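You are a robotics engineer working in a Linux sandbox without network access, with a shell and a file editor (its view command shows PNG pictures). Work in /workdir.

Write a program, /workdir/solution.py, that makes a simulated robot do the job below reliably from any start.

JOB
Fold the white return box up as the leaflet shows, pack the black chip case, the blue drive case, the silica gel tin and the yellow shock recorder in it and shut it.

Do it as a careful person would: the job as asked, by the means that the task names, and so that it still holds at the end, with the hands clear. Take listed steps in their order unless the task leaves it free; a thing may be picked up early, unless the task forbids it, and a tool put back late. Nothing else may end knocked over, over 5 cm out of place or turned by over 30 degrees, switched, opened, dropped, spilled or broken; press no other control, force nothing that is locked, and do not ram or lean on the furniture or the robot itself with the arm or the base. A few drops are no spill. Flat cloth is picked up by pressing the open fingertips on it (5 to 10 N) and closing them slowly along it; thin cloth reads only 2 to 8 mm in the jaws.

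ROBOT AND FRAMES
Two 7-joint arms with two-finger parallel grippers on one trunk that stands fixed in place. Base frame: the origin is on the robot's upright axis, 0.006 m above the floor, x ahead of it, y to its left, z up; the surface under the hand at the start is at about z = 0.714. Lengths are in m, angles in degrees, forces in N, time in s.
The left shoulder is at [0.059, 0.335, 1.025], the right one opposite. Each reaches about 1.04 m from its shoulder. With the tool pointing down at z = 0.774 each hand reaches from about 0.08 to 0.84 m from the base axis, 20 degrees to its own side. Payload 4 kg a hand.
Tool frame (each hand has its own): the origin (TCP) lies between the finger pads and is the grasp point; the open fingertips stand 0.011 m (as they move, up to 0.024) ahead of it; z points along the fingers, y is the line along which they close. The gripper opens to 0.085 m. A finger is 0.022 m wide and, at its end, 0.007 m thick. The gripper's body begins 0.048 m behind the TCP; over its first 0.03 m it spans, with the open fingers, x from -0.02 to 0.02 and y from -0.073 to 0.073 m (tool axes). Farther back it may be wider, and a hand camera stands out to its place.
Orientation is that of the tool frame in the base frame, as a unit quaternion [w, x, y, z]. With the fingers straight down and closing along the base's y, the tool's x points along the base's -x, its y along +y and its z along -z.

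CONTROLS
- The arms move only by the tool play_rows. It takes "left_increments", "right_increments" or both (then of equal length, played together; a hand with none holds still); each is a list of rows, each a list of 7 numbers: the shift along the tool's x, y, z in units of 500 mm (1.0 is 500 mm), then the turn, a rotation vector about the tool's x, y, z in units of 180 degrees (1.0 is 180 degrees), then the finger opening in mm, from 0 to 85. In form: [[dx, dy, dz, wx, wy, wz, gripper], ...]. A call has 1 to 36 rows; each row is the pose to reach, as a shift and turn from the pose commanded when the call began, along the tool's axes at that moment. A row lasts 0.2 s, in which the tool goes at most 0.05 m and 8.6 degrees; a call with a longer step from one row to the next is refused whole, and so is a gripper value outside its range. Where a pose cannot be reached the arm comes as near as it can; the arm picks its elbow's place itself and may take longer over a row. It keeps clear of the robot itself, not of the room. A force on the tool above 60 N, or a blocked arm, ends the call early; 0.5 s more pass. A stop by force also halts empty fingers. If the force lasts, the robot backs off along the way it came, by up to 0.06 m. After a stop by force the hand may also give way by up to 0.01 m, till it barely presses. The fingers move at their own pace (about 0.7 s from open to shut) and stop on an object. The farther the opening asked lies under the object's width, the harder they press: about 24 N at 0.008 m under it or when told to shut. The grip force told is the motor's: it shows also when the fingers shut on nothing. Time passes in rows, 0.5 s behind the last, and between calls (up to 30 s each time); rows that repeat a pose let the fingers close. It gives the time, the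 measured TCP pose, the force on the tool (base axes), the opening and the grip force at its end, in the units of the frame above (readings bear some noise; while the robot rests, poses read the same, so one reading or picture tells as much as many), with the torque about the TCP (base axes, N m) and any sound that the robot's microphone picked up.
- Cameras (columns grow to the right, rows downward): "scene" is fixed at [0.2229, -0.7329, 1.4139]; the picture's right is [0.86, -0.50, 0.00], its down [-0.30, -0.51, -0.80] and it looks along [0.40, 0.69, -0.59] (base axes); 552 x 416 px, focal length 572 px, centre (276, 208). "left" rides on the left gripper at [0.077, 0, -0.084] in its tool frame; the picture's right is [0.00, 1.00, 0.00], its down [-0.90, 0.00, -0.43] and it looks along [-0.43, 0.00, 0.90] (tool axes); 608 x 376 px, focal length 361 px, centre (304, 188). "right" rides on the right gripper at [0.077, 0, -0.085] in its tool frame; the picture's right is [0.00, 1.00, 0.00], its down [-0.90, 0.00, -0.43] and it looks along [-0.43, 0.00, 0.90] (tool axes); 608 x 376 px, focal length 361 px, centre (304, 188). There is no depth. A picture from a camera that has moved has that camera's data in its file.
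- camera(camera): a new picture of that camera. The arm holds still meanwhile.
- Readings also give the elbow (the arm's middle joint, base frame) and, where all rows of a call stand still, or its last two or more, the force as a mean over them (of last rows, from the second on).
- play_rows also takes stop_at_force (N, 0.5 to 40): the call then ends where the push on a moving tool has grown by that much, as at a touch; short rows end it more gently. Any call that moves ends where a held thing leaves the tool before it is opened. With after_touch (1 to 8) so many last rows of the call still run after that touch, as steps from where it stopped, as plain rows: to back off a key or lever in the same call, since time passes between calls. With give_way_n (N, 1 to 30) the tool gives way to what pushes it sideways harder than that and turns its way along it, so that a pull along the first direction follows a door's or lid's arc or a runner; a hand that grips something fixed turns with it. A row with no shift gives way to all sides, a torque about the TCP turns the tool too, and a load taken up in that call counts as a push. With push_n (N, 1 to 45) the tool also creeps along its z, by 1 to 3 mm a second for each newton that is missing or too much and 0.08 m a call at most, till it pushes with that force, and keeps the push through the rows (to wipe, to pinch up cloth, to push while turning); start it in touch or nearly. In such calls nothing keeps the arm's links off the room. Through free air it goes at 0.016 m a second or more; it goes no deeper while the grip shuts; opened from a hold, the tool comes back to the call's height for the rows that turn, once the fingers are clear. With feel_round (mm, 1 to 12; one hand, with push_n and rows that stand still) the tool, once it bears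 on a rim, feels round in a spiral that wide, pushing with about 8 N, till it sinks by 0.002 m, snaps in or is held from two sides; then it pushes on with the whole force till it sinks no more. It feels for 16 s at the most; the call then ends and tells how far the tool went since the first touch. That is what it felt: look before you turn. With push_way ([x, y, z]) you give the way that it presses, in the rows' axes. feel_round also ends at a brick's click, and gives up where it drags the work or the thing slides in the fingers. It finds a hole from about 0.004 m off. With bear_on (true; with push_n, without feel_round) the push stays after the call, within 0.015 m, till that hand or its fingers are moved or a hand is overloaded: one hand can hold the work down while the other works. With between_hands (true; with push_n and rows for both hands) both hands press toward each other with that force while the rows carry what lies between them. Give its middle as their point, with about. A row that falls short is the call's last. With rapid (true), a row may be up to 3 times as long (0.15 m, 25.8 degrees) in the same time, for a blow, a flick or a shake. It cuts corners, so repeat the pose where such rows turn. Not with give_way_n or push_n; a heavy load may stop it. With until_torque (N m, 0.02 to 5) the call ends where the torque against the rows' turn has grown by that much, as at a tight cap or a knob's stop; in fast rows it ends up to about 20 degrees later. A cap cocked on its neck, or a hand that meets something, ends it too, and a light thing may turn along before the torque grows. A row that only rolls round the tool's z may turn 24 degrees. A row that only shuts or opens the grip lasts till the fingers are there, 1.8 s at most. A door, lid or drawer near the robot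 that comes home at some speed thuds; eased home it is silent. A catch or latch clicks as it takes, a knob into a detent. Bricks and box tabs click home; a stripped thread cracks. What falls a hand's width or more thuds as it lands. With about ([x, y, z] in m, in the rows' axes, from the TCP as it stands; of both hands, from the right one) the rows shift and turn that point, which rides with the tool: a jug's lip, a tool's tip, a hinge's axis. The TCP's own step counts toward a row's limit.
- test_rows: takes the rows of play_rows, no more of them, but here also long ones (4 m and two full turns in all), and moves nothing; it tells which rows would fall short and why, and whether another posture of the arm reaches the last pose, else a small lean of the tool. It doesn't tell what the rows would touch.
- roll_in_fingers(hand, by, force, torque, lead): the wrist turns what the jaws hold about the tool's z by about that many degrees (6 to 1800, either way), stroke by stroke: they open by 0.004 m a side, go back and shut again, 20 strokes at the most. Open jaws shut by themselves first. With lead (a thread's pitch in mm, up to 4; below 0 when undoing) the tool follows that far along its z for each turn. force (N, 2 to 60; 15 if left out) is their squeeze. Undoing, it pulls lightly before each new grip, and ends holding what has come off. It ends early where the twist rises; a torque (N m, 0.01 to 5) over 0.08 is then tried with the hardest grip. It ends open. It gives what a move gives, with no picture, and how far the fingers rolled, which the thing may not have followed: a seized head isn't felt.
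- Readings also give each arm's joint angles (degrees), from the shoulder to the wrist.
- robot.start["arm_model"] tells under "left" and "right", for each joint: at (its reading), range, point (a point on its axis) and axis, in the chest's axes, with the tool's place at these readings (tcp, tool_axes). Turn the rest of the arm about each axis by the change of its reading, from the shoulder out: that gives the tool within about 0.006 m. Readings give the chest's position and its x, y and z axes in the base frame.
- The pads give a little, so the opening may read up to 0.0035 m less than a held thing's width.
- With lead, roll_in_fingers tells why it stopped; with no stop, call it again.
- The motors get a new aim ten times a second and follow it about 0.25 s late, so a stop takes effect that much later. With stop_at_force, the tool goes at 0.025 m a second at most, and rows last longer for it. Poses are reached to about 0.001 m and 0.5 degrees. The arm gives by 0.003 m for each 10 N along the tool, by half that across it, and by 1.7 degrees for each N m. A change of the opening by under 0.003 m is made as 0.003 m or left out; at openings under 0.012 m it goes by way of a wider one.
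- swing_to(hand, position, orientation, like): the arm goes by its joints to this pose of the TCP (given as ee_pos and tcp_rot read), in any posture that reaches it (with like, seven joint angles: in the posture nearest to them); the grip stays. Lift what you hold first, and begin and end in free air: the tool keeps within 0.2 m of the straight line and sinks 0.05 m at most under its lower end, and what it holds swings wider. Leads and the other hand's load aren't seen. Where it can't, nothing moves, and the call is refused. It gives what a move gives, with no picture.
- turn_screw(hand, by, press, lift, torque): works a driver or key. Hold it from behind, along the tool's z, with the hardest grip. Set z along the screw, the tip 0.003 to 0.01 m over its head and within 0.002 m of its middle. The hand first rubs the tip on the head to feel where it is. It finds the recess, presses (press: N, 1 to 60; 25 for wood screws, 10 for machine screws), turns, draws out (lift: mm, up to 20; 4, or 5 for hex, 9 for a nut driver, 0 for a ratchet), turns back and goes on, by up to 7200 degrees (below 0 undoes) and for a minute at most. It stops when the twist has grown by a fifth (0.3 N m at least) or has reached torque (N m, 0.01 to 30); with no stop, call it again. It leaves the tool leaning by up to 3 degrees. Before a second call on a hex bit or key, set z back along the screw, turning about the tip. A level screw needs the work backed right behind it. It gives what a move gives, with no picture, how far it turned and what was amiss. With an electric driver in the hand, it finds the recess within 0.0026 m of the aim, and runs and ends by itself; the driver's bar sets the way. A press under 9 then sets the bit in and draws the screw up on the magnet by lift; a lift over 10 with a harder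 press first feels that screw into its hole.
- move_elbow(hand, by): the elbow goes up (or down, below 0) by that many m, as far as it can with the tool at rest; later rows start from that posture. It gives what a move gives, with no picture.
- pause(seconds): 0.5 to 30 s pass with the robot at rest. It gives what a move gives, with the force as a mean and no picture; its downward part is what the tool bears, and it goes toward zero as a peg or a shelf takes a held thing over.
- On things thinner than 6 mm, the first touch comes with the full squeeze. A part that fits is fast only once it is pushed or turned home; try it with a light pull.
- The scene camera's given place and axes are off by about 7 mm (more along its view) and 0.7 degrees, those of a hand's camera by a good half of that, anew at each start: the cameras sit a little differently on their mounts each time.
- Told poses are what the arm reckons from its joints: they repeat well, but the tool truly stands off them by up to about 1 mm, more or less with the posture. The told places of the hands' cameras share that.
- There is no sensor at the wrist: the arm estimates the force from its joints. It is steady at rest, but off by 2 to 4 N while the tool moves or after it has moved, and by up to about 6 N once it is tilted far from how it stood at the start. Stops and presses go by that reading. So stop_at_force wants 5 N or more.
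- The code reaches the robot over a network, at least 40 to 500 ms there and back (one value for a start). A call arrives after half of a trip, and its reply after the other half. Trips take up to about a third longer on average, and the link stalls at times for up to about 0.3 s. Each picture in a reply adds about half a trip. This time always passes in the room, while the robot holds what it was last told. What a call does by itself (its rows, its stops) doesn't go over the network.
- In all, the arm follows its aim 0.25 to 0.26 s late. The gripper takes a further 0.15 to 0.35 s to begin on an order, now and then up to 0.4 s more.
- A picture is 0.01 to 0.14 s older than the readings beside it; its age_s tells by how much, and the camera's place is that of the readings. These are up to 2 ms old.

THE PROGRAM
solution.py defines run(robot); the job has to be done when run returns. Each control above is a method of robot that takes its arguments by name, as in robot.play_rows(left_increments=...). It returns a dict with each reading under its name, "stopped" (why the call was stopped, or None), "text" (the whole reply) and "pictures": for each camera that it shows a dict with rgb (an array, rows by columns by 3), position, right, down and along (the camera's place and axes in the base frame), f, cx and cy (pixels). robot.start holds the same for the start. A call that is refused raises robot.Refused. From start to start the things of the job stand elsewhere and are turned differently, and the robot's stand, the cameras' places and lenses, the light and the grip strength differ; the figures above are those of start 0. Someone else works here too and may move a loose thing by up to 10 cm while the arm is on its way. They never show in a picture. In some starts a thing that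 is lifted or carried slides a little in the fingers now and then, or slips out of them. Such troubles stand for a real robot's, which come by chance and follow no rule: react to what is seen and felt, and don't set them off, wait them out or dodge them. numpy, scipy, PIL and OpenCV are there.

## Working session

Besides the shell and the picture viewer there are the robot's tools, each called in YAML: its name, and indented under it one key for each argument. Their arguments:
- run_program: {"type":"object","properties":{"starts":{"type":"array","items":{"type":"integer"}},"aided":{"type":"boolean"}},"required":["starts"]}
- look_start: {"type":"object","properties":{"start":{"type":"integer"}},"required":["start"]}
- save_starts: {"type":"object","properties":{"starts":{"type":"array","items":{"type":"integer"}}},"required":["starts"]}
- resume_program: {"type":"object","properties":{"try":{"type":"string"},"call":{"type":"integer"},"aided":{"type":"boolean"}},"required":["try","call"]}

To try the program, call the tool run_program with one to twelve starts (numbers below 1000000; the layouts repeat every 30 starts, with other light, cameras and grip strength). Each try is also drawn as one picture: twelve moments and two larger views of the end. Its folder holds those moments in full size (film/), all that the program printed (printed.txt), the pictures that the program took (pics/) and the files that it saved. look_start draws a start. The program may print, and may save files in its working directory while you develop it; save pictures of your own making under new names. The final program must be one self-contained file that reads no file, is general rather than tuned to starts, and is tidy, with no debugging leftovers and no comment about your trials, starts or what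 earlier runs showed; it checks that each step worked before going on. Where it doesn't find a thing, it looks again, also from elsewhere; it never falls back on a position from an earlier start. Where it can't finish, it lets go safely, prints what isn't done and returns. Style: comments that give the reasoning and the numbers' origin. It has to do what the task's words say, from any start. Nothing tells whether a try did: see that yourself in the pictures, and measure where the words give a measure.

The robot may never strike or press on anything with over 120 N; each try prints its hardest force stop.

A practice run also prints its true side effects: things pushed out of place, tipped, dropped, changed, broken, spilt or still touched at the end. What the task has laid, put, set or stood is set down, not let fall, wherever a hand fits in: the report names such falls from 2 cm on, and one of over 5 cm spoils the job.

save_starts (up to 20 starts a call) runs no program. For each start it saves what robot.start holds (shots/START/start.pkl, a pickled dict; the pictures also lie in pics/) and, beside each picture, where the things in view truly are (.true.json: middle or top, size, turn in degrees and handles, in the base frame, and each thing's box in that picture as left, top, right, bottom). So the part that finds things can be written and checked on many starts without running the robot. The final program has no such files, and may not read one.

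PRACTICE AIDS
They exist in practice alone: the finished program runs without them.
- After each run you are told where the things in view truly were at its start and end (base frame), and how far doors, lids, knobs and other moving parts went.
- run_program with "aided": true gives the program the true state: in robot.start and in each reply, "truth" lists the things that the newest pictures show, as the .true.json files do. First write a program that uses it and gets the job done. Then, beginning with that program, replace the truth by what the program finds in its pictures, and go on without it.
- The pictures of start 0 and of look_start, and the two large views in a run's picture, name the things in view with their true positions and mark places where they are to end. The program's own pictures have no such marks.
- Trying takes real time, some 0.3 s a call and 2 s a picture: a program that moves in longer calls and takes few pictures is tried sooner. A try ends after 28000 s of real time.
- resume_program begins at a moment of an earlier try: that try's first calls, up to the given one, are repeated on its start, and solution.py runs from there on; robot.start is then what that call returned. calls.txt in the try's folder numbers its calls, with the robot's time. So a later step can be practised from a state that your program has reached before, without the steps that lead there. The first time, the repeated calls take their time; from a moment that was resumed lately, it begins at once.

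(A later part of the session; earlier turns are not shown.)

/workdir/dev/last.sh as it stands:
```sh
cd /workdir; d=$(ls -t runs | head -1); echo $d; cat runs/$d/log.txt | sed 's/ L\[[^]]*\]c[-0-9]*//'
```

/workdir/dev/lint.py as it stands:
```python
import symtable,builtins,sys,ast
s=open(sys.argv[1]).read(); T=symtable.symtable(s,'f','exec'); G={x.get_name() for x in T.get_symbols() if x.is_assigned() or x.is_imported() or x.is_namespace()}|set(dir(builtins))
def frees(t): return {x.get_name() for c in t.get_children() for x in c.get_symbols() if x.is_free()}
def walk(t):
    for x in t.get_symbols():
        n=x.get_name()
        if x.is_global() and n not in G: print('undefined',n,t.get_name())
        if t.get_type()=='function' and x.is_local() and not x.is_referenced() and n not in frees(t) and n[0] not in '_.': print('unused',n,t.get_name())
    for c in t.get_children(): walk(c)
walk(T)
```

resume_program:
  try: "076_start18"
  call: 149
  aided: true

```text
start 18: the program ran to its end; ended at 494 s after 58 calls; force stops 0; side effects: none; picture: runs/077_start18/film.png
truly, at the start (base frame, m): white return box middle [0.419, 0.103, 0.725], turned -79.0 degrees; black chip case middle [0.414, -0.125, 0.732], turned -158.0 degrees; white return box inside top [0.421, 0.103, 0.726], turned -79.0 degrees; blue drive case middle [0.502, -0.097, 0.732], turned -20.0 degrees; silica gel tin middle [0.596, -0.11, 0.732], turned -88.0 degrees; yellow shock recorder middle [0.675, -0.042, 0.732], turned -167.0 degrees; white return box back wall middle [0.529, 0.125, 0.725], turned to -0.0 degrees (shut 90.0, open 0.0); white return box left back ear middle [0.504, 0.249, 0.725], turned to 0.0 degrees (shut 90.0, open 0.0); white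 return box lid middle [0.634, 0.145, 0.725], turned to -0.0 degrees (shut 90.0, open 0.0); white return box left lid wing middle [0.615, 0.261, 0.725], turned to 0.0 degrees (shut 90.0, open 0.0); white return box left side middle [0.394, 0.227, 0.725], turned to 0.0 degrees (shut 90.0, open 0.0); white return box right back ear middle [0.554, 0.0, 0.725], turned to 0.0 degrees (shut 90.0, open 0.0); folded blue t-shirt middle [0.626, -0.326, 0.753], turned -79.0 degrees; white return box right lid wing middle [0.66, 0.032, 0.725], turned to 0.0 degrees (shut 90.0, open 0.0); white return box right side middle [0.444, -0.022, 0.725], turned to 0.0 degrees (shut 90.0, open 0.0); folded blue t-shirt middle [0.642, -0.317, 0.732], turned -81.0 degrees
truly, at the end (base frame, m): white return box middle [0.444, 0.12, 0.725], turned -87.0 degrees; black chip case middle [0.414, -0.125, 0.732], turned -158.0 degrees; white return box inside top [0.446, 0.12, 0.726], turned -87.0 degrees; blue drive case middle [0.496, -0.127, 0.732], turned -18.0 degrees; silica gel tin middle [0.596, -0.11, 0.732], turned -88.0 degrees; yellow shock recorder middle [0.67, -0.073, 0.732], turned 174.0 degrees; white return box left side middle [0.439, 0.221, 0.751], turned to 91.4 degrees (shut 90.0, open 0.0); white return box wall top middle [0.361, 0.116, 0.776], turned to 90.1 degrees (shut 90.0, open 0.0); white return box left back ear middle [0.523, 0.196, 0.75], turned to 92.5 degrees (shut 90.0, open 0.0); white return box inner wall middle [0.365, 0.116, 0.751], turned to 89.1 degrees (shut 90.0, open 0.0); white return box front wall middle [0.357, 0.116, 0.751], turned to 89.4 degrees (shut 90.0, open 0.0); white return box right back ear middle [0.529, 0.052, 0.75], turned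 to 94.2 degrees (shut 90.0, open 0.0); white return box back wall middle [0.556, 0.126, 0.725], turned to -0.1 degrees (shut 90.0, open 0.0); white return box right side middle [0.449, 0.019, 0.751], turned to 90.7 degrees (shut 90.0, open 0.0); white return box lid middle [0.663, 0.131, 0.725], turned to 0.1 degrees (shut 90.0, open 0.0); white return box left lid wing middle [0.661, 0.248, 0.725], turned to 0.2 degrees (shut 90.0, open 0.0)
truly, parts that move: white return box back wall turns from 90 (shut) to 0 (open) degrees: -0 at the start, -0.8 to 2.2 on the way, -0.1 at the end; white return box left back ear turns from 90 (shut) to 0 (open) degrees: 0 at the start, -70.8 to 159.5 on the way, 92.5 at the end; white return box lid turns from 90 (shut) to 0 (open) degrees: -0 at the start, -0 to 0.1 on the way, 0.1 at the end; white return box left lid wing turns from 90 (shut) to 0 (open) degrees: 0 at the start, 0 to 0.2 on the way, 0.2 at the end; white return box left side turns from 90 (shut) to 0 (open) degrees: 0 at the start, 0 to 158.5 on the way, 91.4 at the end; white return box right back ear turns from 90 (shut) to 0 (open) degrees: 0 at the start, -71.1 to 162.5 on the way, 94.2 at the end; white return box right lid wing turns from 90 (shut) to 0 (open) degrees: 0 at the start, 0 to 0 on the way, 0 at the end; white return box right side turns from 90 (shut) to 0 (open) degrees: 0 at the start, 0 to 158.6 on the way, 90.7 at the end
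```

```bash
/workdir/dev/last.sh | grep -v test | sed 's/ [A-Za-z]*=[-0-9]*//g' | cut -c1-130 | sed -n '8,12p;17,34p'
```

```text
  385s r[-58 -67 90] F[1 1 -0] g0.0  | [51.6 42.2 63.8] tab[-70.1 68.1]
  392s l[-67 272 214] F[-4 2 0] g30  | [51.6 42.2 63.8] tab[-70.1 68.1]
  398s r[-93 -237 218] F[2 2 -2] g0.0  | [51.6 42.2 63.8] tab[-70.1 68.1]
  400s r[-54 -127 171] F[-0 0 -2] g85  | [51.6 42.2 63.8] tab[-70.1 68.1]
  400s pic1 right  | [51.6 42.2 63.8] tab[-70.1 68.1]
  420s l[40 10 7] F[-7 1 17] g0.0  | [51.6 42.2 63.8] tab[-70.1 68.1]
  421s l[40 10 7] F[-3 2 33] g0.0  | [51.6 42.2 63.8] tab[-70.1 68.1]
  422s l[39 10 7] F[2 -1 38] g0.0  | [51.6 42.2 63.8] tab[-70.1 68.1]
  428s r[-148 -56 71] F[-1 -0 -1] g0.0  | [51.6 42.2 63.8] tab[-70.1 68.1]
  433s r[-54 -53 33] F[2 0 4] g0.0  | [86.1 53.5 92.0] tab[-52.6 16.6]
  435s l[39 11 15] F[-4 2 1] g0.0  | [86.1 55.3 90.2] tab[-52.5 16.4]
  439s l[-15 253 218] F[-3 1 0] g0.0  | [85.6 55.6 87.3] tab[-50.8 18.2]
  445s l[-76 55 75] F[-2 2 1] g85  | [85.0 55.2 85.1] tab[-49.3 20.2]
  447s l[-75 55 21] F[-1 2 3] g85  | [84.8 55.0 84.3] tab[-48.8 21.0]
  452s l[-82 55 15] F[-2 0 3] g11.3 r[-58 -55 29] F[1 -1 2] g0.0 L[-14 -12]c-87  | [90.0 65.4 111.9] tab[-77.7 4.0] stopped in row
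  454s r[-58 -55 29] F[1 -1 2] g0.0  | [89.5 64.0 107.7] tab[-72.8 4.7]
  455s l[-82 55 14] F[1 2 3] g11.3  | [89.9 65.5 111.7] tab[-77.6 4.0]
  456s l[-83 55 13] F[-3 1 2] g9.1  | [90.2 66.0 113.9] tab[-80.0 3.8]
  460s r[-83 -55 100] F[1 -1 2] g0.0  | [90.2 66.0 114.0] tab[-80.1 3.8]
  461s r[-83 -55 64] F[0 1 -0] g0.0  | [90.2 66.0 114.0] tab[-80.1 3.8]
  463s r[-83 -54 56] F[-3 -1 10] g0.0  | [90.3 66.0 113.9] tab[-80.0 3.8]
  464s r[-83 -54 56] F[-0 -1 14] g0.0  | [90.2 66.2 113.7] tab[-80.0 3.8]
  465s l[-83 55 13] F[-4 0 2] g9.1  | [90.2 66.7 113.3] tab[-80.1 3.7]
```

```bash
cd /workdir; cat src/*.py > solution.py; python3 -c "exec(open('solution.py').read())"; python3 dev/lint.py solution.py | grep -i undefined; awk 'length>120' solution.py; cp solution.py tmp/final_v2.py
```

```text
(no output)
```

run_program:
  starts: [157,160,166,150,171,177,170,161,154,163,169,178]
  aided: false

```text
start 157: the program ran to its end; ended at 911 s after 374 calls; force stops 0; side effects: none; picture: runs/078_start157/film.png
truly, at the start (base frame, m): white return box middle [0.472, -0.026, 0.721], turned -88.0 degrees; black chip case middle [0.285, -0.227, 0.728], turned 82.0 degrees; white return box inside top [0.474, -0.026, 0.723], turned -88.0 degrees; blue drive case middle [0.394, -0.236, 0.728], turned -150.0 degrees; silica gel tin middle [0.53, -0.228, 0.728], turned -90.0 degrees; yellow shock recorder middle [0.636, -0.23, 0.729], turned 154.0 degrees; folded blue t-shirt middle [0.446, -0.462, 0.749], turned -92.0 degrees; folded blue t-shirt middle [0.464, -0.458, 0.729], turned -95.0 degrees; white return box left front ear middle [0.355, 0.097, 0.721], turned to -0.0 degrees (shut 90.0, open 0.0); white return box front wall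 middle [0.36, -0.03, 0.721], turned to -0.0 degrees (shut 90.0, open 0.0); white return box wall top middle [0.331, -0.031, 0.721], turned to -0.0 degrees (shut 90.0, open 0.0); white return box inner wall middle [0.302, -0.032, 0.721], turned to -0.0 degrees (shut 90.0, open 0.0); white return box left side middle [0.467, 0.101, 0.721], turned to 0.0 degrees (shut 90.0, open 0.0); white return box right front ear middle [0.364, -0.157, 0.721], turned to -0.0 degrees (shut 90.0, open 0.0); white return box right side middle [0.476, -0.153, 0.721], turned to 0.0 degrees (shut 90.0, open 0.0); white return box left back ear middle [0.579, 0.105, 0.721], turned to 0.0 degrees (shut 90.0, open 0.0)
truly, at the end (base frame, m): white return box middle [0.45, -0.023, 0.721], turned -77.0 degrees; black chip case middle [0.428, -0.069, 0.731], turned 102.0 degrees; white return box inside top [0.452, -0.022, 0.723], turned -77.0 degrees; blue drive case middle [0.415, 0.008, 0.731], turned -79.0 degrees; silica gel tin middle [0.495, -0.059, 0.731], turned -77.0 degrees; yellow shock recorder middle [0.482, 0.019, 0.732], turned -170.0 degrees; white return box right lid wing middle [0.476, -0.116, 0.751], turned to 91.0 degrees (shut 90.0, open 0.0); white return box lid middle [0.457, -0.021, 0.771], turned to 92.9 degrees (shut 90.0, open 0.0); white return box wall top middle [0.369, -0.042, 0.772], turned to 90.6 degrees (shut 90.0, open 0.0); white return box right side middle [0.473, -0.122, 0.747], turned to 90.2 degrees (shut 90.0, open 0.0); white return box lid flap middle [0.377, -0.04, 0.749], turned to 86.9 degrees (shut 90.0, open 0.0); white return box inner wall middle [0.372, -0.041, 0.747], turned to 88.6 degrees (shut 90.0, open 0.0); white return box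 front wall middle [0.365, -0.043, 0.747], turned to 89.4 degrees (shut 90.0, open 0.0); white return box right back ear middle [0.546, -0.075, 0.747], turned to 92.6 degrees (shut 90.0, open 0.0); white return box back wall middle [0.535, -0.003, 0.747], turned to 87.9 degrees (shut 90.0, open 0.0); white return box left lid wing middle [0.432, 0.072, 0.751], turned to 91.6 degrees (shut 90.0, open 0.0)
truly, parts that move: white return box left front ear turns from 90 (shut) to 0 (open) degrees: -0 at the start, -72 to 156.4 on the way, 89.6 at the end; white return box front wall turns from 90 (shut) to 0 (open) degrees: -0 at the start, -0 to 90.5 on the way, 89.4 at the end; white return box wall top turns from 90 (shut) to 0 (open) degrees: -0 at the start, -1.6 to 98 on the way, 90.6 at the end; white return box inner wall turns from 90 (shut) to 0 (open) degrees: -0 at the start, -0 to 109.2 on the way, 88.6 at the end; white return box left side turns from 90 (shut) to 0 (open) degrees: 0 at the start, 0 to 158.8 on the way, 91.4 at the end; white return box right front ear turns from 90 (shut) to 0 (open) degrees: -0 at the start, -73.8 to 156.2 on the way, 89.6 at the end; white return box right side turns from 90 (shut) to 0 (open) degrees: 0 at the start, 0 to 159.4 on the way, 90.2 at the end; white return box left back ear turns from 90 (shut) to 0 (open) degrees: 0 at the start, -72 to 161.1 on the way, 93.5 at the end
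The box is folded, packed and shut.

start 160: the program ran to its end; ended at 828 s after 352 calls; force stops 0; side effects: none; picture: runs/078_start160/film.png
truly, at the start (base frame, m): white return box middle [0.543, 0.109, 0.723], turned -101.0 degrees; black chip case middle [0.374, -0.109, 0.73], turned -97.0 degrees; white return box inside top [0.544, 0.109, 0.724], turned -101.0 degrees; blue drive case middle [0.453, -0.127, 0.73], turned -104.0 degrees; silica gel tin middle [0.569, -0.141, 0.73], turned -151.0 degrees; yellow shock recorder middle [0.34, -0.02, 0.73], turned 40.0 degrees; folded blue t-shirt middle [0.457, -0.361, 0.75], turned -103.0 degrees; folded blue t-shirt middle [0.475, -0.36, 0.73], turned -106.0 degrees; return box leaflet middle [0.8, -0.393, 0.854], turned -104.0 degrees; white return box left front ear middle [0.457, 0.256, 0.723], turned to -0.0 degrees (shut 90.0, open 0.0); white return box left side middle [0.567, 0.234, 0.723], turned to 0.0 degrees (shut 90.0, open 0.0); white return box front wall middle [0.432, 0.131, 0.723], turned to -0.0 degrees (shut 90.0, open 0.0); white return box wall top middle [0.404, 0.137, 0.723], turned to -0.0 degrees (shut 90.0, open 0.0); white return box inner wall middle [0.376, 0.142, 0.723], turned to -0.0 degrees (shut 90.0, open 0.0); white return box right back ear middle [0.628, -0.037, 0.723], turned to 0.0 degrees (shut 90.0, open 0.0); white return box right side middle [0.518, -0.016, 0.723], turned to 0.0 degrees (shut 90.0, open 0.0)
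truly, at the end (base frame, m): white return box middle [0.455, 0.103, 0.723], turned -76.0 degrees; black chip case middle [0.506, 0.068, 0.733], turned -80.0 degrees; white return box inside top [0.456, 0.103, 0.724], turned -76.0 degrees; blue drive case middle [0.425, 0.134, 0.733], turned -79.0 degrees; silica gel tin middle [0.491, 0.145, 0.733], turned -143.0 degrees; yellow shock recorder middle [0.436, 0.058, 0.733], turned 103.0 degrees; white return box lid middle [0.461, 0.105, 0.773], turned to 92.5 degrees (shut 90.0, open 0.0); white return box right lid wing middle [0.481, 0.01, 0.753], turned to 91.4 degrees (shut 90.0, open 0.0); white return box wall top middle [0.373, 0.083, 0.774], turned to 88.7 degrees (shut 90.0, open 0.0); white return box right side middle [0.478, 0.005, 0.748], turned to 91.3 degrees (shut 90.0, open 0.0); white return box lid flap middle [0.381, 0.085, 0.752], turned to 87.3 degrees (shut 90.0, open 0.0); white return box inner wall middle [0.377, 0.084, 0.749], turned to 90.5 degrees (shut 90.0, open 0.0); white return box front wall middle [0.37, 0.083, 0.748], turned to 89.4 degrees (shut 90.0, open 0.0); white return box right back ear middle [0.551, 0.052, 0.747], turned to 92.6 degrees (shut 90.0, open 0.0); white return box back wall middle [0.54, 0.123, 0.748], turned to 87.8 degrees (shut 90.0, open 0.0); white return box left lid wing middle [0.435, 0.198, 0.753], turned to 90.8 degrees (shut 90.0, open 0.0)
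truly, parts that move: white return box left front ear turns from 90 (shut) to 0 (open) degrees: -0 at the start, -69.7 to 154.4 on the way, 89.6 at the end; white return box left side turns from 90 (shut) to 0 (open) degrees: 0 at the start, 0 to 158.1 on the way, 91.4 at the end; white return box front wall turns from 90 (shut) to 0 (open) degrees: -0 at the start, -0 to 90.5 on the way, 89.4 at the end; white return box wall top turns from 90 (shut) to 0 (open) degrees: -0 at the start, -0.2 to 94.9 on the way, 88.7 at the end; white return box inner wall turns from 90 (shut) to 0 (open) degrees: -0 at the start, -0 to 109.5 on the way, 90.5 at the end; white return box right back ear turns from 90 (shut) to 0 (open) degrees: 0 at the start, -68.6 to 163 on the way, 92.6 at the end; white return box right side turns from 90 (shut) to 0 (open) degrees: 0 at the start, 0 to 157.8 on the way, 91.3 at the end; white return box right lid wing turns from 90 (shut) to 0 (open) degrees: 0 at the start, 0 to 153 on the way, 91.4 at the end
The box is folded, packed and shut.

start 166: the program ran to its end; ended at 901 s after 369 calls; force stops 0; side effects: none; picture: runs/078_start166/film.png
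truly, at the start (base frame, m): white return box middle [0.498, 0.075, 0.718], turned -69.0 degrees; black chip case middle [0.616, -0.09, 0.725], turned 159.0 degrees; white return box inside top [0.5, 0.075, 0.719], turned -69.0 degrees; blue drive case middle [0.523, -0.127, 0.725], turned 12.0 degrees; silica gel tin middle [0.782, -0.039, 0.725], turned 22.0 degrees; yellow shock recorder middle [0.702, -0.063, 0.725], turned -55.0 degrees; white return box left side middle [0.453, 0.194, 0.718], turned to 0.0 degrees (shut 90.0, open 0.0); white return box left back ear middle [0.558, 0.233, 0.718], turned to 0.0 degrees (shut 90.0, open 0.0); white return box back wall middle [0.603, 0.115, 0.718], turned to -0.0 degrees (shut 90.0, open 0.0); white return box left front ear middle [0.348, 0.154, 0.718], turned to -0.0 degrees (shut 90.0, open 0.0); white return box left lid wing middle [0.665, 0.263, 0.718], turned to 0.0 degrees (shut 90.0, open 0.0); white return box front wall middle [0.393, 0.035, 0.718], turned to -0.0 degrees (shut 90.0, open 0.0); white return box lid middle [0.703, 0.153, 0.718], turned to 0.0 degrees (shut 90.0, open 0.0); white return box right front ear middle [0.438, -0.084, 0.718], turned to -0.0 degrees (shut 90.0, open 0.0); white return box wall top middle [0.366, 0.025, 0.718], turned to -0.0 degrees (shut 90.0, open 0.0); white return box right side middle [0.543, -0.044, 0.718], turned to 0.0 degrees (shut 90.0, open 0.0)
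truly, at the end (base frame, m): white return box middle [0.461, 0.086, 0.718], turned -66.0 degrees; black chip case middle [0.515, 0.06, 0.728], turned -158.0 degrees; white return box inside top [0.462, 0.087, 0.719], turned -66.0 degrees; blue drive case middle [0.424, 0.107, 0.728], turned 112.0 degrees; silica gel tin middle [0.454, 0.037, 0.728], turned 23.0 degrees; yellow shock recorder middle [0.486, 0.131, 0.728], turned 21.0 degrees; white return box lid middle [0.467, 0.089, 0.768], turned to 92.9 degrees (shut 90.0, open 0.0); white return box right lid wing middle [0.503, -0.001, 0.748], turned to 91.4 degrees (shut 90.0, open 0.0); white return box wall top middle [0.384, 0.052, 0.769], turned to 85.3 degrees (shut 90.0, open 0.0); white return box right side middle [0.502, -0.006, 0.743], turned to 91.4 degrees (shut 90.0, open 0.0); white return box lid flap middle [0.392, 0.056, 0.746], turned to 86.9 degrees (shut 90.0, open 0.0); white return box inner wall middle [0.388, 0.054, 0.744], turned to 93.8 degrees (shut 90.0, open 0.0); white return box front wall middle [0.381, 0.051, 0.743], turned to 89.5 degrees (shut 90.0, open 0.0); white return box right back ear middle [0.565, 0.053, 0.743], turned to 93.0 degrees (shut 90.0, open 0.0); white return box back wall middle [0.541, 0.121, 0.743], turned to 87.8 degrees (shut 90.0, open 0.0); white return box left lid wing middle [0.425, 0.176, 0.748], turned to 91.4 degrees (shut 90.0, open 0.0)
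truly, parts that move: white return box left side turns from 90 (shut) to 0 (open) degrees: 0 at the start, 0 to 157.6 on the way, 91.4 at the end; white return box left back ear turns from 90 (shut) to 0 (open) degrees: 0 at the start, -68 to 161 on the way, 93 at the end; white return box back wall turns from 90 (shut) to 0 (open) degrees: -0 at the start, -0.2 to 90.6 on the way, 87.8 at the end; white return box left front ear turns from 90 (shut) to 0 (open) degrees: -0 at the start, -68.1 to 155.5 on the way, 89.6 at the end; white return box left lid wing turns from 90 (shut) to 0 (open) degrees: 0 at the start, -0.1 to 152.8 on the way, 91.4 at the end; white return box front wall turns from 90 (shut) to 0 (open) degrees: -0 at the start, -0 to 90.5 on the way, 89.5 at the end; white return box lid turns from 90 (shut) to 0 (open) degrees: 0 at the start, -0.8 to 92.9 on the way, 92.9 at the end; white return box right front ear turns from 90 (shut) to 0 (open) degrees: -0 at the start, -72 to 158.3 on the way, 89.6 at the end
Trouble: stopped in row 4 (right hand): the held thing left the tool; the commanded pose is now the measured one
The box is folded, packed and shut.

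start 150: the program ran to its end; ended at 831 s after 402 calls; force stops 0; side effects: none; picture: runs/078_start150/film.png
truly, at the start (base frame, m): white return box middle [0.49, 0.116, 0.728], turned -70.0 degrees; black chip case middle [0.264, -0.03, 0.735], turned 170.0 degrees; white return box inside top [0.491, 0.117, 0.73], turned -70.0 degrees; blue drive case middle [0.385, -0.071, 0.735], turned -51.0 degrees; silica gel tin middle [0.48, -0.089, 0.735], turned -90.0 degrees; yellow shock recorder middle [0.584, -0.086, 0.736], turned 43.0 degrees; white return box left side middle [0.446, 0.236, 0.728], turned to 0.0 degrees (shut 90.0, open 0.0); white return box left back ear middle [0.55, 0.274, 0.728], turned to 0.0 degrees (shut 90.0, open 0.0); folded blue t-shirt middle [0.453, -0.313, 0.756], turned -89.0 degrees; folded blue t-shirt middle [0.47, -0.308, 0.736], turned -92.0 degrees; white return box right front ear middle [0.428, -0.042, 0.728], turned to -0.0 degrees (shut 90.0, open 0.0); white return box back wall middle [0.595, 0.155, 0.728], turned to -0.0 degrees (shut 90.0, open 0.0); white return box right side middle [0.534, -0.003, 0.728], turned to 0.0 degrees (shut 90.0, open 0.0); white return box left front ear middle [0.34, 0.196, 0.728], turned to -0.0 degrees (shut 90.0, open 0.0); white return box left lid wing middle [0.658, 0.303, 0.728], turned to 0.0 degrees (shut 90.0, open 0.0); white return box front wall middle [0.384, 0.077, 0.728], turned to -0.0 degrees (shut 90.0, open 0.0)
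truly, at the end (base frame, m): white return box middle [0.459, 0.113, 0.728], turned -65.0 degrees; black chip case middle [0.45, 0.063, 0.738], turned -156.0 degrees; white return box inside top [0.461, 0.114, 0.73], turned -65.0 degrees; blue drive case middle [0.422, 0.132, 0.738], turned -67.0 degrees; silica gel tin middle [0.483, 0.159, 0.738], turned -97.0 degrees; yellow shock recorder middle [0.514, 0.087, 0.739], turned 22.0 degrees; white return box right lid wing middle [0.503, 0.027, 0.759], turned to 91.9 degrees (shut 90.0, open 0.0); white return box lid middle [0.465, 0.116, 0.779], turned to 92.5 degrees (shut 90.0, open 0.0); white return box wall top middle [0.384, 0.078, 0.779], turned to 88.0 degrees (shut 90.0, open 0.0); white return box right side middle [0.502, 0.022, 0.754], turned to 91.3 degrees (shut 90.0, open 0.0); white return box lid flap middle [0.391, 0.081, 0.757], turned to 87.3 degrees (shut 90.0, open 0.0); white return box inner wall middle [0.387, 0.079, 0.754], turned to 91.2 degrees (shut 90.0, open 0.0); white return box front wall middle [0.381, 0.076, 0.754], turned to 89.4 degrees (shut 90.0, open 0.0); white return box right back ear middle [0.564, 0.082, 0.753], turned to 93.5 degrees (shut 90.0, open 0.0); white return box back wall middle [0.538, 0.15, 0.754], turned to 87.9 degrees (shut 90.0, open 0.0); white return box left lid wing middle [0.421, 0.202, 0.759], turned to 91.2 degrees (shut 90.0, open 0.0)
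truly, parts that move: white return box left side turns from 90 (shut) to 0 (open) degrees: 0 at the start, 0 to 158.3 on the way, 91.5 at the end; white return box left back ear turns from 90 (shut) to 0 (open) degrees: 0 at the start, -70.2 to 162.3 on the way, 93.5 at the end; white return box right front ear turns from 90 (shut) to 0 (open) degrees: -0 at the start, -70.4 to 156.6 on the way, 89.6 at the end; white return box back wall turns from 90 (shut) to 0 (open) degrees: -0 at the start, -0.3 to 90.7 on the way, 87.9 at the end; white return box right side turns from 90 (shut) to 0 (open) degrees: 0 at the start, 0 to 158.3 on the way, 91.3 at the end; white return box left front ear turns from 90 (shut) to 0 (open) degrees: -0 at the start, -70.2 to 155.8 on the way, 89.6 at the end; white return box left lid wing turns from 90 (shut) to 0 (open) degrees: 0 at the start, -0.1 to 152.6 on the way, 91.2 at the end; white return box front wall turns from 90 (shut) to 0 (open) degrees: -0 at the start, -0 to 90.5 on the way, 89.4 at the end
Trouble: the yellow shock recorder is not in the jaws
The box is folded, packed and shut.

start 171: the program ran to its end; ended at 846 s after 407 calls; force stops 0; side effects: none; picture: runs/078_start171/film.png
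truly, at the start (base frame, m): white return box middle [0.452, 0.122, 0.719], turned -65.0 degrees; black chip case middle [0.322, -0.115, 0.726], turned -79.0 degrees; white return box inside top [0.454, 0.123, 0.72], turned -65.0 degrees; blue drive case middle [0.436, -0.115, 0.726], turned 87.0 degrees; silica gel tin middle [0.703, -0.103, 0.726], turned -159.0 degrees; yellow shock recorder middle [0.623, -0.104, 0.726], turned -82.0 degrees; white return box left back ear middle [0.499, 0.284, 0.719], turned to 0.0 degrees (shut 90.0, open 0.0); white return box left side middle [0.398, 0.237, 0.719], turned to 0.0 degrees (shut 90.0, open 0.0); white return box back wall middle [0.554, 0.17, 0.719], turned to -0.0 degrees (shut 90.0, open 0.0); white return box left lid wing middle [0.603, 0.323, 0.719], turned to 0.0 degrees (shut 90.0, open 0.0); white return box lid middle [0.65, 0.216, 0.719], turned to -0.0 degrees (shut 90.0, open 0.0); white return box left front ear middle [0.296, 0.188, 0.719], turned to -0.0 degrees (shut 90.0, open 0.0); folded blue t-shirt middle [0.526, -0.35, 0.747], turned -81.0 degrees; white return box front wall middle [0.351, 0.074, 0.719], turned to -0.0 degrees (shut 90.0, open 0.0); white return box right back ear middle [0.608, 0.055, 0.719], turned to 0.0 degrees (shut 90.0, open 0.0); folded blue t-shirt middle [0.542, -0.343, 0.726], turned -84.0 degrees
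truly, at the end (base frame, m): white return box middle [0.445, 0.101, 0.719], turned -65.0 degrees; black chip case middle [0.5, 0.075, 0.729], turned -69.0 degrees; white return box inside top [0.446, 0.102, 0.72], turned -65.0 degrees; blue drive case middle [0.408, 0.125, 0.729], turned 112.0 degrees; silica gel tin middle [0.438, 0.053, 0.729], turned 141.0 degrees; yellow shock recorder middle [0.472, 0.147, 0.729], turned -160.0 degrees; white return box lid middle [0.451, 0.104, 0.769], turned to 92.9 degrees (shut 90.0, open 0.0); white return box right lid wing middle [0.489, 0.015, 0.749], turned to 91.1 degrees (shut 90.0, open 0.0); white return box wall top middle [0.369, 0.066, 0.77], turned to 86.4 degrees (shut 90.0, open 0.0); white return box right side middle [0.487, 0.01, 0.744], turned to 91.4 degrees (shut 90.0, open 0.0); white return box lid flap middle [0.377, 0.07, 0.747], turned to 86.9 degrees (shut 90.0, open 0.0); white return box inner wall middle [0.373, 0.068, 0.745], turned to 92.8 degrees (shut 90.0, open 0.0); white return box front wall middle [0.366, 0.065, 0.744], turned to 89.5 degrees (shut 90.0, open 0.0); white return box right back ear middle [0.55, 0.07, 0.743], turned to 92.1 degrees (shut 90.0, open 0.0); white return box back wall middle [0.524, 0.138, 0.744], turned to 87.8 degrees (shut 90.0, open 0.0); white return box left lid wing middle [0.408, 0.19, 0.749], turned to 91.2 degrees (shut 90.0, open 0.0)
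truly, parts that move: white return box left back ear turns from 90 (shut) to 0 (open) degrees: 0 at the start, -70.7 to 161.4 on the way, 92.2 at the end; white return box left side turns from 90 (shut) to 0 (open) degrees: 0 at the start, 0 to 158.4 on the way, 91.4 at the end; white return box back wall turns from 90 (shut) to 0 (open) degrees: -0 at the start, -0.4 to 90.6 on the way, 87.8 at the end; white return box left lid wing turns from 90 (shut) to 0 (open) degrees: 0 at the start, 0 to 152.7 on the way, 91.2 at the end; white return box lid turns from 90 (shut) to 0 (open) degrees: -0 at the start, -0.8 to 92.9 on the way, 92.9 at the end; white return box left front ear turns from 90 (shut) to 0 (open) degrees: -0 at the start, -70.7 to 156.7 on the way, 89.6 at the end; white return box front wall turns from 90 (shut) to 0 (open) degrees: -0 at the start, -0 to 90.5 on the way, 89.5 at the end; white return box right back ear turns from 90 (shut) to 0 (open) degrees: 0 at the start, -70.8 to 162.5 on the way, 92.1 at the end
Trouble: the yellow shock recorder is not where it should be
The box is folded, packed and shut.

start 177: the program ran to its end; ended at 843 s after 400 calls; force stops 0; side effects: none; picture: runs/078_start177/film.png
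truly, at the start (base frame, m): white return box middle [0.543, 0.144, 0.726], turned -57.0 degrees; black chip case middle [0.374, -0.074, 0.733], turned -159.0 degrees; white return box inside top [0.545, 0.145, 0.728], turned -57.0 degrees; blue drive case middle [0.474, -0.084, 0.733], turned -96.0 degrees; silica gel tin middle [0.609, -0.066, 0.733], turned -83.0 degrees; yellow shock recorder middle [0.694, -0.059, 0.734], turned -111.0 degrees; folded blue t-shirt middle [0.524, -0.31, 0.754], turned -91.0 degrees; folded blue t-shirt middle [0.541, -0.306, 0.734], turned -94.0 degrees; white return box left side middle [0.474, 0.251, 0.726], turned to 0.0 degrees (shut 90.0, open 0.0); white return box left back ear middle [0.567, 0.312, 0.726], turned to 0.0 degrees (shut 90.0, open 0.0); white return box left front ear middle [0.379, 0.189, 0.726], turned to -0.0 degrees (shut 90.0, open 0.0); white return box back wall middle [0.637, 0.206, 0.726], turned to -0.0 degrees (shut 90.0, open 0.0); white return box front wall middle [0.449, 0.083, 0.726], turned to -0.0 degrees (shut 90.0, open 0.0); white return box wall top middle [0.425, 0.067, 0.726], turned to -0.0 degrees (shut 90.0, open 0.0); white return box right front ear middle [0.519, -0.023, 0.726], turned to -0.0 degrees (shut 90.0, open 0.0); white return box inner wall middle [0.401, 0.052, 0.726], turned to -0.0 degrees (shut 90.0, open 0.0)
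truly, at the end (base frame, m): white return box middle [0.445, 0.079, 0.726], turned -62.0 degrees; black chip case middle [0.468, 0.126, 0.736], turned -153.0 degrees; white return box inside top [0.446, 0.079, 0.728], turned -62.0 degrees; blue drive case middle [0.438, 0.028, 0.736], turned 117.0 degrees; silica gel tin middle [0.406, 0.1, 0.736], turned -91.0 degrees; yellow shock recorder middle [0.5, 0.057, 0.737], turned -154.0 degrees; white return box lid middle [0.451, 0.082, 0.776], turned to 92.8 degrees (shut 90.0, open 0.0); white return box right lid wing middle [0.493, -0.005, 0.757], turned to 91.8 degrees (shut 90.0, open 0.0); white return box wall top middle [0.371, 0.039, 0.778], turned to 86.2 degrees (shut 90.0, open 0.0); white return box right side middle [0.492, -0.011, 0.752], turned to 91.4 degrees (shut 90.0, open 0.0); white return box lid flap middle [0.378, 0.043, 0.755], turned to 86.9 degrees (shut 90.0, open 0.0); white return box inner wall middle [0.374, 0.041, 0.753], turned to 93.0 degrees (shut 90.0, open 0.0); white return box front wall middle [0.368, 0.038, 0.752], turned to 89.5 degrees (shut 90.0, open 0.0); white return box right back ear middle [0.551, 0.053, 0.751], turned to 91.9 degrees (shut 90.0, open 0.0); white return box back wall middle [0.522, 0.12, 0.752], turned to 87.7 degrees (shut 90.0, open 0.0); white return box left lid wing middle [0.403, 0.166, 0.757], turned to 91.1 degrees (shut 90.0, open 0.0)
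truly, parts that move: white return box left side turns from 90 (shut) to 0 (open) degrees: 0 at the start, 0 to 158.6 on the way, 91.5 at the end; white return box left back ear turns from 90 (shut) to 0 (open) degrees: 0 at the start, -71.1 to 160 on the way, 91.9 at the end; white return box left front ear turns from 90 (shut) to 0 (open) degrees: -0 at the start, -71.2 to 154.5 on the way, 89.6 at the end; white return box back wall turns from 90 (shut) to 0 (open) degrees: -0 at the start, -0.5 to 90.6 on the way, 87.7 at the end; white return box front wall turns from 90 (shut) to 0 (open) degrees: -0 at the start, -0 to 90.5 on the way, 89.5 at the end; white return box wall top turns from 90 (shut) to 0 (open) degrees: -0 at the start, -0.7 to 90.8 on the way, 86.2 at the end; white return box right front ear turns from 90 (shut) to 0 (open) degrees: -0 at the start, -72.7 to 157.5 on the way, 89.6 at the end; white return box inner wall turns from 90 (shut) to 0 (open) degrees: -0 at the start, -0 to 110.2 on the way, 93 at the end
The box is folded, packed and shut.

start 170: the program ran to its end; ended at 846 s after 353 calls; force stops 0; side effects: none; picture: runs/078_start170/film.png
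truly, at the start (base frame, m): white return box middle [0.566, 0.117, 0.726], turned -51.0 degrees; black chip case middle [0.558, -0.153, 0.733], turned 141.0 degrees; white return box inside top [0.567, 0.118, 0.727], turned -51.0 degrees; blue drive case middle [0.752, -0.054, 0.733], turned -26.0 degrees; silica gel tin middle [0.666, -0.088, 0.733], turned 140.0 degrees; yellow shock recorder middle [0.829, -0.013, 0.733], turned 17.0 degrees; white return box left side middle [0.487, 0.216, 0.726], turned to 0.0 degrees (shut 90.0, open 0.0); white return box left front ear middle [0.399, 0.146, 0.726], turned to -0.0 degrees (shut 90.0, open 0.0); white return box front wall middle [0.478, 0.047, 0.726], turned to -0.0 degrees (shut 90.0, open 0.0); white return box left back ear middle [0.574, 0.286, 0.726], turned to 0.0 degrees (shut 90.0, open 0.0); white return box back wall middle [0.654, 0.187, 0.726], turned to -0.0 degrees (shut 90.0, open 0.0); white return box wall top middle [0.456, 0.029, 0.726], turned to -0.0 degrees (shut 90.0, open 0.0); white return box inner wall middle [0.434, 0.011, 0.726], turned to -0.0 degrees (shut 90.0, open 0.0); white return box right side middle [0.646, 0.018, 0.726], turned to 0.0 degrees (shut 90.0, open 0.0); white return box right front ear middle [0.558, -0.052, 0.726], turned to -0.0 degrees (shut 90.0, open 0.0); white return box right back ear middle [0.733, 0.088, 0.726], turned to 0.0 degrees (shut 90.0, open 0.0)
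truly, at the end (base frame, m): white return box middle [0.473, 0.09, 0.726], turned -65.0 degrees; black chip case middle [0.5, 0.135, 0.736], turned 112.0 degrees; white return box inside top [0.474, 0.09, 0.727], turned -65.0 degrees; blue drive case middle [0.463, 0.039, 0.736], turned -66.0 degrees; silica gel tin middle [0.437, 0.113, 0.736], turned 112.0 degrees; yellow shock recorder middle [0.53, 0.065, 0.736], turned 22.0 degrees; white return box lid middle [0.479, 0.093, 0.777], turned to 92.2 degrees (shut 90.0, open 0.0); white return box right lid wing middle [0.517, 0.004, 0.757], turned to 91.5 degrees (shut 90.0, open 0.0); white return box wall top middle [0.397, 0.054, 0.777], turned to 86.7 degrees (shut 90.0, open 0.0); white return box right side middle [0.516, -0.002, 0.752], turned to 91.5 degrees (shut 90.0, open 0.0); white return box lid flap middle [0.404, 0.057, 0.756], turned to 87.6 degrees (shut 90.0, open 0.0); white return box inner wall middle [0.401, 0.056, 0.752], turned to 92.5 degrees (shut 90.0, open 0.0); white return box front wall middle [0.394, 0.053, 0.752], turned to 89.5 degrees (shut 90.0, open 0.0); white return box right back ear middle [0.577, 0.059, 0.751], turned to 93.5 degrees (shut 90.0, open 0.0); white return box back wall middle [0.552, 0.127, 0.752], turned to 87.8 degrees (shut 90.0, open 0.0); white return box left lid wing middle [0.435, 0.178, 0.757], turned to 91.2 degrees (shut 90.0, open 0.0)
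truly, parts that move: white return box left side turns from 90 (shut) to 0 (open) degrees: 0 at the start, 0 to 157.5 on the way, 91.5 at the end; white return box left front ear turns from 90 (shut) to 0 (open) degrees: -0 at the start, -67.7 to 154.9 on the way, 89.6 at the end; white return box front wall turns from 90 (shut) to 0 (open) degrees: -0 at the start, -0.1 to 90.5 on the way, 89.5 at the end; white return box left back ear turns from 90 (shut) to 0 (open) degrees: 0 at the start, -67.6 to 159.9 on the way, 93.4 at the end; white return box back wall turns from 90 (shut) to 0 (open) degrees: -0 at the start, -0.2 to 90.7 on the way, 87.8 at the end; white return box wall top turns from 90 (shut) to 0 (open) degrees: -0 at the start, -4.2 to 92.3 on the way, 86.7 at the end; white return box inner wall turns from 90 (shut) to 0 (open) degrees: -0 at the start, -0 to 110.6 on the way, 92.5 at the end; white return box right side turns from 90 (shut) to 0 (open) degrees: 0 at the start, 0 to 158.3 on the way, 91.5 at the end
The box is folded, packed and shut.

start 161: the program ran to its end; ended at 824 s after 369 calls; force stops 0; side effects: none; picture: runs/078_start161/film.png
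truly, at the start (base frame, m): white return box middle [0.575, 0.105, 0.717], turned -64.0 degrees; black chip case middle [0.363, -0.136, 0.724], turned 87.0 degrees; white return box inside top [0.577, 0.106, 0.718], turned -64.0 degrees; blue drive case middle [0.374, -0.063, 0.724], turned -150.0 degrees; silica gel tin middle [0.616, -0.093, 0.724], turned -57.0 degrees; yellow shock recorder middle [0.734, -0.123, 0.724], turned 150.0 degrees; white return box left side middle [0.52, 0.22, 0.717], turned to 0.0 degrees (shut 90.0, open 0.0); white return box left front ear middle [0.418, 0.17, 0.717], turned to -0.0 degrees (shut 90.0, open 0.0); white return box front wall middle [0.474, 0.056, 0.717], turned to -0.0 degrees (shut 90.0, open 0.0); white return box left back ear middle [0.62, 0.268, 0.717], turned to 0.0 degrees (shut 90.0, open 0.0); white return box wall top middle [0.448, 0.044, 0.717], turned to -0.0 degrees (shut 90.0, open 0.0); white return box back wall middle [0.676, 0.154, 0.717], turned to -0.0 degrees (shut 90.0, open 0.0); white return box inner wall middle [0.423, 0.031, 0.717], turned to -0.0 degrees (shut 90.0, open 0.0); white return box right side middle [0.631, -0.009, 0.717], turned to 0.0 degrees (shut 90.0, open 0.0); white return box right front ear middle [0.529, -0.058, 0.717], turned to -0.0 degrees (shut 90.0, open 0.0); folded blue t-shirt middle [0.564, -0.355, 0.745], turned -90.0 degrees
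truly, at the end (base frame, m): white return box middle [0.476, 0.08, 0.717], turned -66.0 degrees; black chip case middle [0.529, 0.052, 0.727], turned 111.0 degrees; white return box inside top [0.478, 0.08, 0.718], turned -66.0 degrees; blue drive case middle [0.441, 0.103, 0.727], turned 111.0 degrees; silica gel tin middle [0.505, 0.124, 0.727], turned -71.0 degrees; yellow shock recorder middle [0.467, 0.03, 0.727], turned 112.0 degrees; white return box lid middle [0.482, 0.082, 0.767], turned to 92.6 degrees (shut 90.0, open 0.0); white return box right lid wing middle [0.518, -0.007, 0.748], turned to 91.9 degrees (shut 90.0, open 0.0); white return box wall top middle [0.4, 0.046, 0.768], turned to 85.6 degrees (shut 90.0, open 0.0); white return box right side middle [0.517, -0.013, 0.743], turned to 91.4 degrees (shut 90.0, open 0.0); white return box lid flap middle [0.407, 0.049, 0.746], turned to 87.2 degrees (shut 90.0, open 0.0); white return box inner wall middle [0.403, 0.048, 0.743], turned to 93.6 degrees (shut 90.0, open 0.0); white return box front wall middle [0.397, 0.045, 0.743], turned to 89.5 degrees (shut 90.0, open 0.0); white return box right back ear middle [0.58, 0.046, 0.742], turned to 92.6 degrees (shut 90.0, open 0.0); white return box back wall middle [0.556, 0.115, 0.743], turned to 87.8 degrees (shut 90.0, open 0.0); white return box left lid wing middle [0.441, 0.17, 0.748], turned to 91.0 degrees (shut 90.0, open 0.0)
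truly, parts that move: white return box left side turns from 90 (shut) to 0 (open) degrees: 0 at the start, 0 to 159.1 on the way, 91.4 at the end; white return box left front ear turns from 90 (shut) to 0 (open) degrees: -0 at the start, -72.8 to 156.7 on the way, 89.6 at the end; white return box front wall turns from 90 (shut) to 0 (open) degrees: -0 at the start, -0 to 90.5 on the way, 89.5 at the end; white return box left back ear turns from 90 (shut) to 0 (open) degrees: 0 at the start, -72.7 to 161.7 on the way, 92.5 at the end; white return box wall top turns from 90 (shut) to 0 (open) degrees: -0 at the start, -0.2 to 90.7 on the way, 85.6 at the end; white return box back wall turns from 90 (shut) to 0 (open) degrees: -0 at the start, -0.5 to 90.6 on the way, 87.8 at the end; white return box inner wall turns from 90 (shut) to 0 (open) degrees: -0 at the start, -0 to 111 on the way, 93.6 at the end; white return box right side turns from 90 (shut) to 0 (open) degrees: 0 at the start, 0 to 158.5 on the way, 91.4 at the end
The box is folded, packed and shut.

start 154: the program ran to its end; ended at 821 s after 351 calls; force stops 0; side effects: none; picture: runs/078_start154/film.png
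truly, at the start (base frame, m): white return box middle [0.531, 0.104, 0.722], turned -95.0 degrees; black chip case middle [0.387, -0.111, 0.729], turned -48.0 degrees; white return box inside top [0.533, 0.104, 0.724], turned -95.0 degrees; blue drive case middle [0.495, -0.119, 0.729], turned 122.0 degrees; silica gel tin middle [0.649, -0.119, 0.729], turned -147.0 degrees; yellow shock recorder middle [0.732, -0.121, 0.73], turned 87.0 degrees; white return box left side middle [0.542, 0.231, 0.722], turned to 0.0 degrees (shut 90.0, open 0.0); white return box left front ear middle [0.43, 0.241, 0.722], turned to -0.0 degrees (shut 90.0, open 0.0); folded blue t-shirt middle [0.5, -0.374, 0.75], turned -92.0 degrees; folded blue t-shirt middle [0.518, -0.37, 0.73], turned -95.0 degrees; white return box right side middle [0.521, -0.022, 0.722], turned to 0.0 degrees (shut 90.0, open 0.0); white return box front wall middle [0.42, 0.114, 0.722], turned to -0.0 degrees (shut 90.0, open 0.0); white return box wall top middle [0.391, 0.116, 0.722], turned to -0.0 degrees (shut 90.0, open 0.0); white return box left back ear middle [0.654, 0.221, 0.722], turned to 0.0 degrees (shut 90.0, open 0.0); white return box right back ear middle [0.632, -0.032, 0.722], turned to 0.0 degrees (shut 90.0, open 0.0); white return box inner wall middle [0.363, 0.119, 0.722], turned to -0.0 degrees (shut 90.0, open 0.0)
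truly, at the end (base frame, m): white return box middle [0.48, 0.096, 0.722], turned -71.0 degrees; black chip case middle [0.532, 0.067, 0.732], turned 17.0 degrees; white return box inside top [0.482, 0.097, 0.724], turned -71.0 degrees; blue drive case middle [0.444, 0.122, 0.732], turned 108.0 degrees; silica gel tin middle [0.467, 0.049, 0.732], turned -133.0 degrees; yellow shock recorder middle [0.509, 0.143, 0.733], turned 16.0 degrees; white return box lid middle [0.487, 0.098, 0.773], turned to 92.7 degrees (shut 90.0, open 0.0); white return box right lid wing middle [0.515, 0.006, 0.753], turned to 91.1 degrees (shut 90.0, open 0.0); white return box wall top middle [0.401, 0.069, 0.774], turned to 86.2 degrees (shut 90.0, open 0.0); white return box right side middle [0.513, 0.001, 0.748], turned to 91.3 degrees (shut 90.0, open 0.0); white return box lid flap middle [0.409, 0.072, 0.751], turned to 87.0 degrees (shut 90.0, open 0.0); white return box inner wall middle [0.405, 0.07, 0.749], turned to 93.0 degrees (shut 90.0, open 0.0); white return box front wall middle [0.398, 0.068, 0.748], turned to 89.5 degrees (shut 90.0, open 0.0); white return box right back ear middle [0.581, 0.055, 0.747], turned to 91.9 degrees (shut 90.0, open 0.0); white return box back wall middle [0.563, 0.125, 0.748], turned to 87.7 degrees (shut 90.0, open 0.0); white return box left lid wing middle [0.452, 0.189, 0.753], turned to 91.4 degrees (shut 90.0, open 0.0)
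truly, parts that move: white return box left side turns from 90 (shut) to 0 (open) degrees: 0 at the start, 0 to 158.3 on the way, 91.4 at the end; white return box left front ear turns from 90 (shut) to 0 (open) degrees: -0 at the start, -70.2 to 156.5 on the way, 89.6 at the end; white return box right side turns from 90 (shut) to 0 (open) degrees: 0 at the start, 0 to 157.8 on the way, 91.3 at the end; white return box front wall turns from 90 (shut) to 0 (open) degrees: -0 at the start, -0 to 90.5 on the way, 89.5 at the end; white return box wall top turns from 90 (shut) to 0 (open) degrees: -0 at the start, -1.6 to 90.9 on the way, 86.2 at the end; white return box left back ear turns from 90 (shut) to 0 (open) degrees: 0 at the start, -70.2 to 160.6 on the way, 92 at the end; white return box right back ear turns from 90 (shut) to 0 (open) degrees: 0 at the start, -68.8 to 162.4 on the way, 91.9 at the end; white return box inner wall turns from 90 (shut) to 0 (open) degrees: -0 at the start, -0 to 109.6 on the way, 93 at the end
The box is folded, packed and shut.

start 163: the program ran to its end; ended at 866 s after 393 calls; force stops 0; side effects: none; picture: runs/078_start163/film.png
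truly, at the start (base frame, m): white return box middle [0.502, -0.002, 0.72], turned -29.0 degrees; black chip case middle [0.652, -0.205, 0.727], turned -30.0 degrees; white return box inside top [0.503, -0.001, 0.721], turned -29.0 degrees; blue drive case middle [0.705, -0.131, 0.727], turned -58.0 degrees; silica gel tin middle [0.762, -0.054, 0.727], turned -61.0 degrees; yellow shock recorder middle [0.811, 0.036, 0.727], turned -49.0 degrees; white return box back wall middle [0.556, 0.096, 0.72], turned to -0.0 degrees (shut 90.0, open 0.0); white return box left back ear middle [0.445, 0.157, 0.72], turned to 0.0 degrees (shut 90.0, open 0.0); white return box lid middle [0.608, 0.19, 0.72], turned to -0.0 degrees (shut 90.0, open 0.0); white return box left lid wing middle [0.507, 0.249, 0.72], turned to 0.0 degrees (shut 90.0, open 0.0); white return box left side middle [0.391, 0.059, 0.72], turned to 0.0 degrees (shut 90.0, open 0.0); white return box right back ear middle [0.667, 0.035, 0.72], turned to 0.0 degrees (shut 90.0, open 0.0); white return box lid flap middle [0.657, 0.28, 0.72], turned to 0.0 degrees (shut 90.0, open 0.0); white return box right lid wing middle [0.712, 0.137, 0.72], turned to 0.0 degrees (shut 90.0, open 0.0); white return box inner wall middle [0.421, -0.151, 0.72], turned to -0.0 degrees (shut 90.0, open 0.0); white return box right front ear middle [0.56, -0.162, 0.72], turned to -0.0 degrees (shut 90.0, open 0.0)
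truly, at the end (base frame, m): white return box middle [0.453, 0.003, 0.72], turned -58.0 degrees; black chip case middle [0.472, 0.054, 0.73], turned -61.0 degrees; white return box inside top [0.455, 0.004, 0.721], turned -58.0 degrees; blue drive case middle [0.45, -0.046, 0.73], turned -59.0 degrees; silica gel tin middle [0.511, -0.017, 0.73], turned -62.0 degrees; yellow shock recorder middle [0.412, 0.021, 0.73], turned -59.0 degrees; white return box lid middle [0.459, 0.006, 0.771], turned to 92.2 degrees (shut 90.0, open 0.0); white return box right lid wing middle [0.507, -0.078, 0.751], turned to 90.8 degrees (shut 90.0, open 0.0); white return box wall top middle [0.382, -0.041, 0.771], turned to 86.1 degrees (shut 90.0, open 0.0); white return box right side middle [0.506, -0.083, 0.746], turned to 91.4 degrees (shut 90.0, open 0.0); white return box lid flap middle [0.389, -0.037, 0.75], turned to 87.5 degrees (shut 90.0, open 0.0); white return box inner wall middle [0.385, -0.039, 0.746], turned to 93.1 degrees (shut 90.0, open 0.0); white return box front wall middle [0.379, -0.043, 0.746], turned to 89.5 degrees (shut 90.0, open 0.0); white return box right back ear middle [0.561, -0.015, 0.745], turned to 91.9 degrees (shut 90.0, open 0.0); white return box back wall middle [0.528, 0.049, 0.746], turned to 87.7 degrees (shut 90.0, open 0.0); white return box left back ear middle [0.485, 0.107, 0.745], turned to 92.0 degrees (shut 90.0, open 0.0)
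truly, parts that move: white return box back wall turns from 90 (shut) to 0 (open) degrees: -0 at the start, -0.1 to 90.6 on the way, 87.7 at the end; white return box left back ear turns from 90 (shut) to 0 (open) degrees: 0 at the start, -68.5 to 161.9 on the way, 92 at the end; white return box lid turns from 90 (shut) to 0 (open) degrees: -0 at the start, -0.7 to 92.2 on the way, 92.2 at the end; white return box left lid wing turns from 90 (shut) to 0 (open) degrees: 0 at the start, 0 to 152 on the way, 90.8 at the end; white return box left side turns from 90 (shut) to 0 (open) degrees: 0 at the start, 0 to 157.8 on the way, 91.4 at the end; white return box right back ear turns from 90 (shut) to 0 (open) degrees: 0 at the start, -70.3 to 161.9 on the way, 91.9 at the end; white return box lid flap turns from 90 (shut) to 0 (open) degrees: 0 at the start, -37.6 to 108.3 on the way, 87.5 at the end; white return box right lid wing turns from 90 (shut) to 0 (open) degrees: 0 at the start, 0 to 151.9 on the way, 90.8 at the end
Trouble: the black chip case is not in the jaws
The box is folded, packed and shut.

start 169: the program ran to its end; ended at 157 s after 86 calls; force stops 0; side effects: none; picture: runs/078_start169/film.png
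truly, at the start (base frame, m): white return box middle [0.563, 0.111, 0.715], turned -65.0 degrees; black chip case middle [0.489, -0.15, 0.722], turned -86.0 degrees; white return box inside top [0.565, 0.112, 0.716], turned -65.0 degrees; blue drive case middle [0.594, -0.133, 0.722], turned 89.0 degrees; silica gel tin middle [0.666, -0.079, 0.722], turned -81.0 degrees; yellow shock recorder middle [0.781, -0.031, 0.722], turned -101.0 degrees; white return box left side middle [0.51, 0.226, 0.715], turned to 0.0 degrees (shut 90.0, open 0.0); white return box left front ear middle [0.408, 0.179, 0.715], turned to -0.0 degrees (shut 90.0, open 0.0); white return box left back ear middle [0.612, 0.273, 0.715], turned to 0.0 degrees (shut 90.0, open 0.0); white return box front wall middle [0.462, 0.064, 0.715], turned to -0.0 degrees (shut 90.0, open 0.0); white return box wall top middle [0.435, 0.052, 0.715], turned to -0.0 degrees (shut 90.0, open 0.0); white return box back wall middle [0.665, 0.158, 0.715], turned to -0.0 degrees (shut 90.0, open 0.0); white return box inner wall middle [0.41, 0.04, 0.715], turned to -0.0 degrees (shut 90.0, open 0.0); white return box right front ear middle [0.515, -0.051, 0.715], turned to -0.0 degrees (shut 90.0, open 0.0); white return box left lid wing middle [0.717, 0.31, 0.715], turned to 0.0 degrees (shut 90.0, open 0.0); white return box right side middle [0.617, -0.005, 0.715], turned to 0.0 degrees (shut 90.0, open 0.0)
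truly, at the end (base frame, m): white return box middle [0.563, 0.111, 0.715], turned -65.0 degrees; black chip case middle [0.489, -0.15, 0.722], turned -86.0 degrees; white return box inside top [0.565, 0.112, 0.716], turned -65.0 degrees; blue drive case middle [0.594, -0.133, 0.722], turned 89.0 degrees; silica gel tin middle [0.666, -0.079, 0.722], turned -81.0 degrees; yellow shock recorder middle [0.781, -0.031, 0.722], turned -101.0 degrees; white return box right front ear middle [0.515, -0.051, 0.715], turned to -0.0 degrees (shut 90.0, open 0.0); white return box left side middle [0.51, 0.226, 0.715], turned to 0.0 degrees (shut 90.0, open 0.0); white return box inner wall middle [0.41, 0.04, 0.715], turned to -0.0 degrees (shut 90.0, open 0.0); white return box wall top middle [0.435, 0.052, 0.715], turned to -0.0 degrees (shut 90.0, open 0.0); white return box left back ear middle [0.612, 0.273, 0.715], turned to 0.0 degrees (shut 90.0, open 0.0); white return box front wall middle [0.462, 0.064, 0.715], turned to -0.0 degrees (shut 90.0, open 0.0); white return box right side middle [0.617, -0.005, 0.715], turned to 0.0 degrees (shut 90.0, open 0.0); white return box left lid wing middle [0.717, 0.31, 0.715], turned to 0.0 degrees (shut 90.0, open 0.0); white return box back wall middle [0.665, 0.158, 0.715], turned to -0.0 degrees (shut 90.0, open 0.0); folded blue t-shirt middle [0.714, -0.352, 0.743], turned -75.0 degrees
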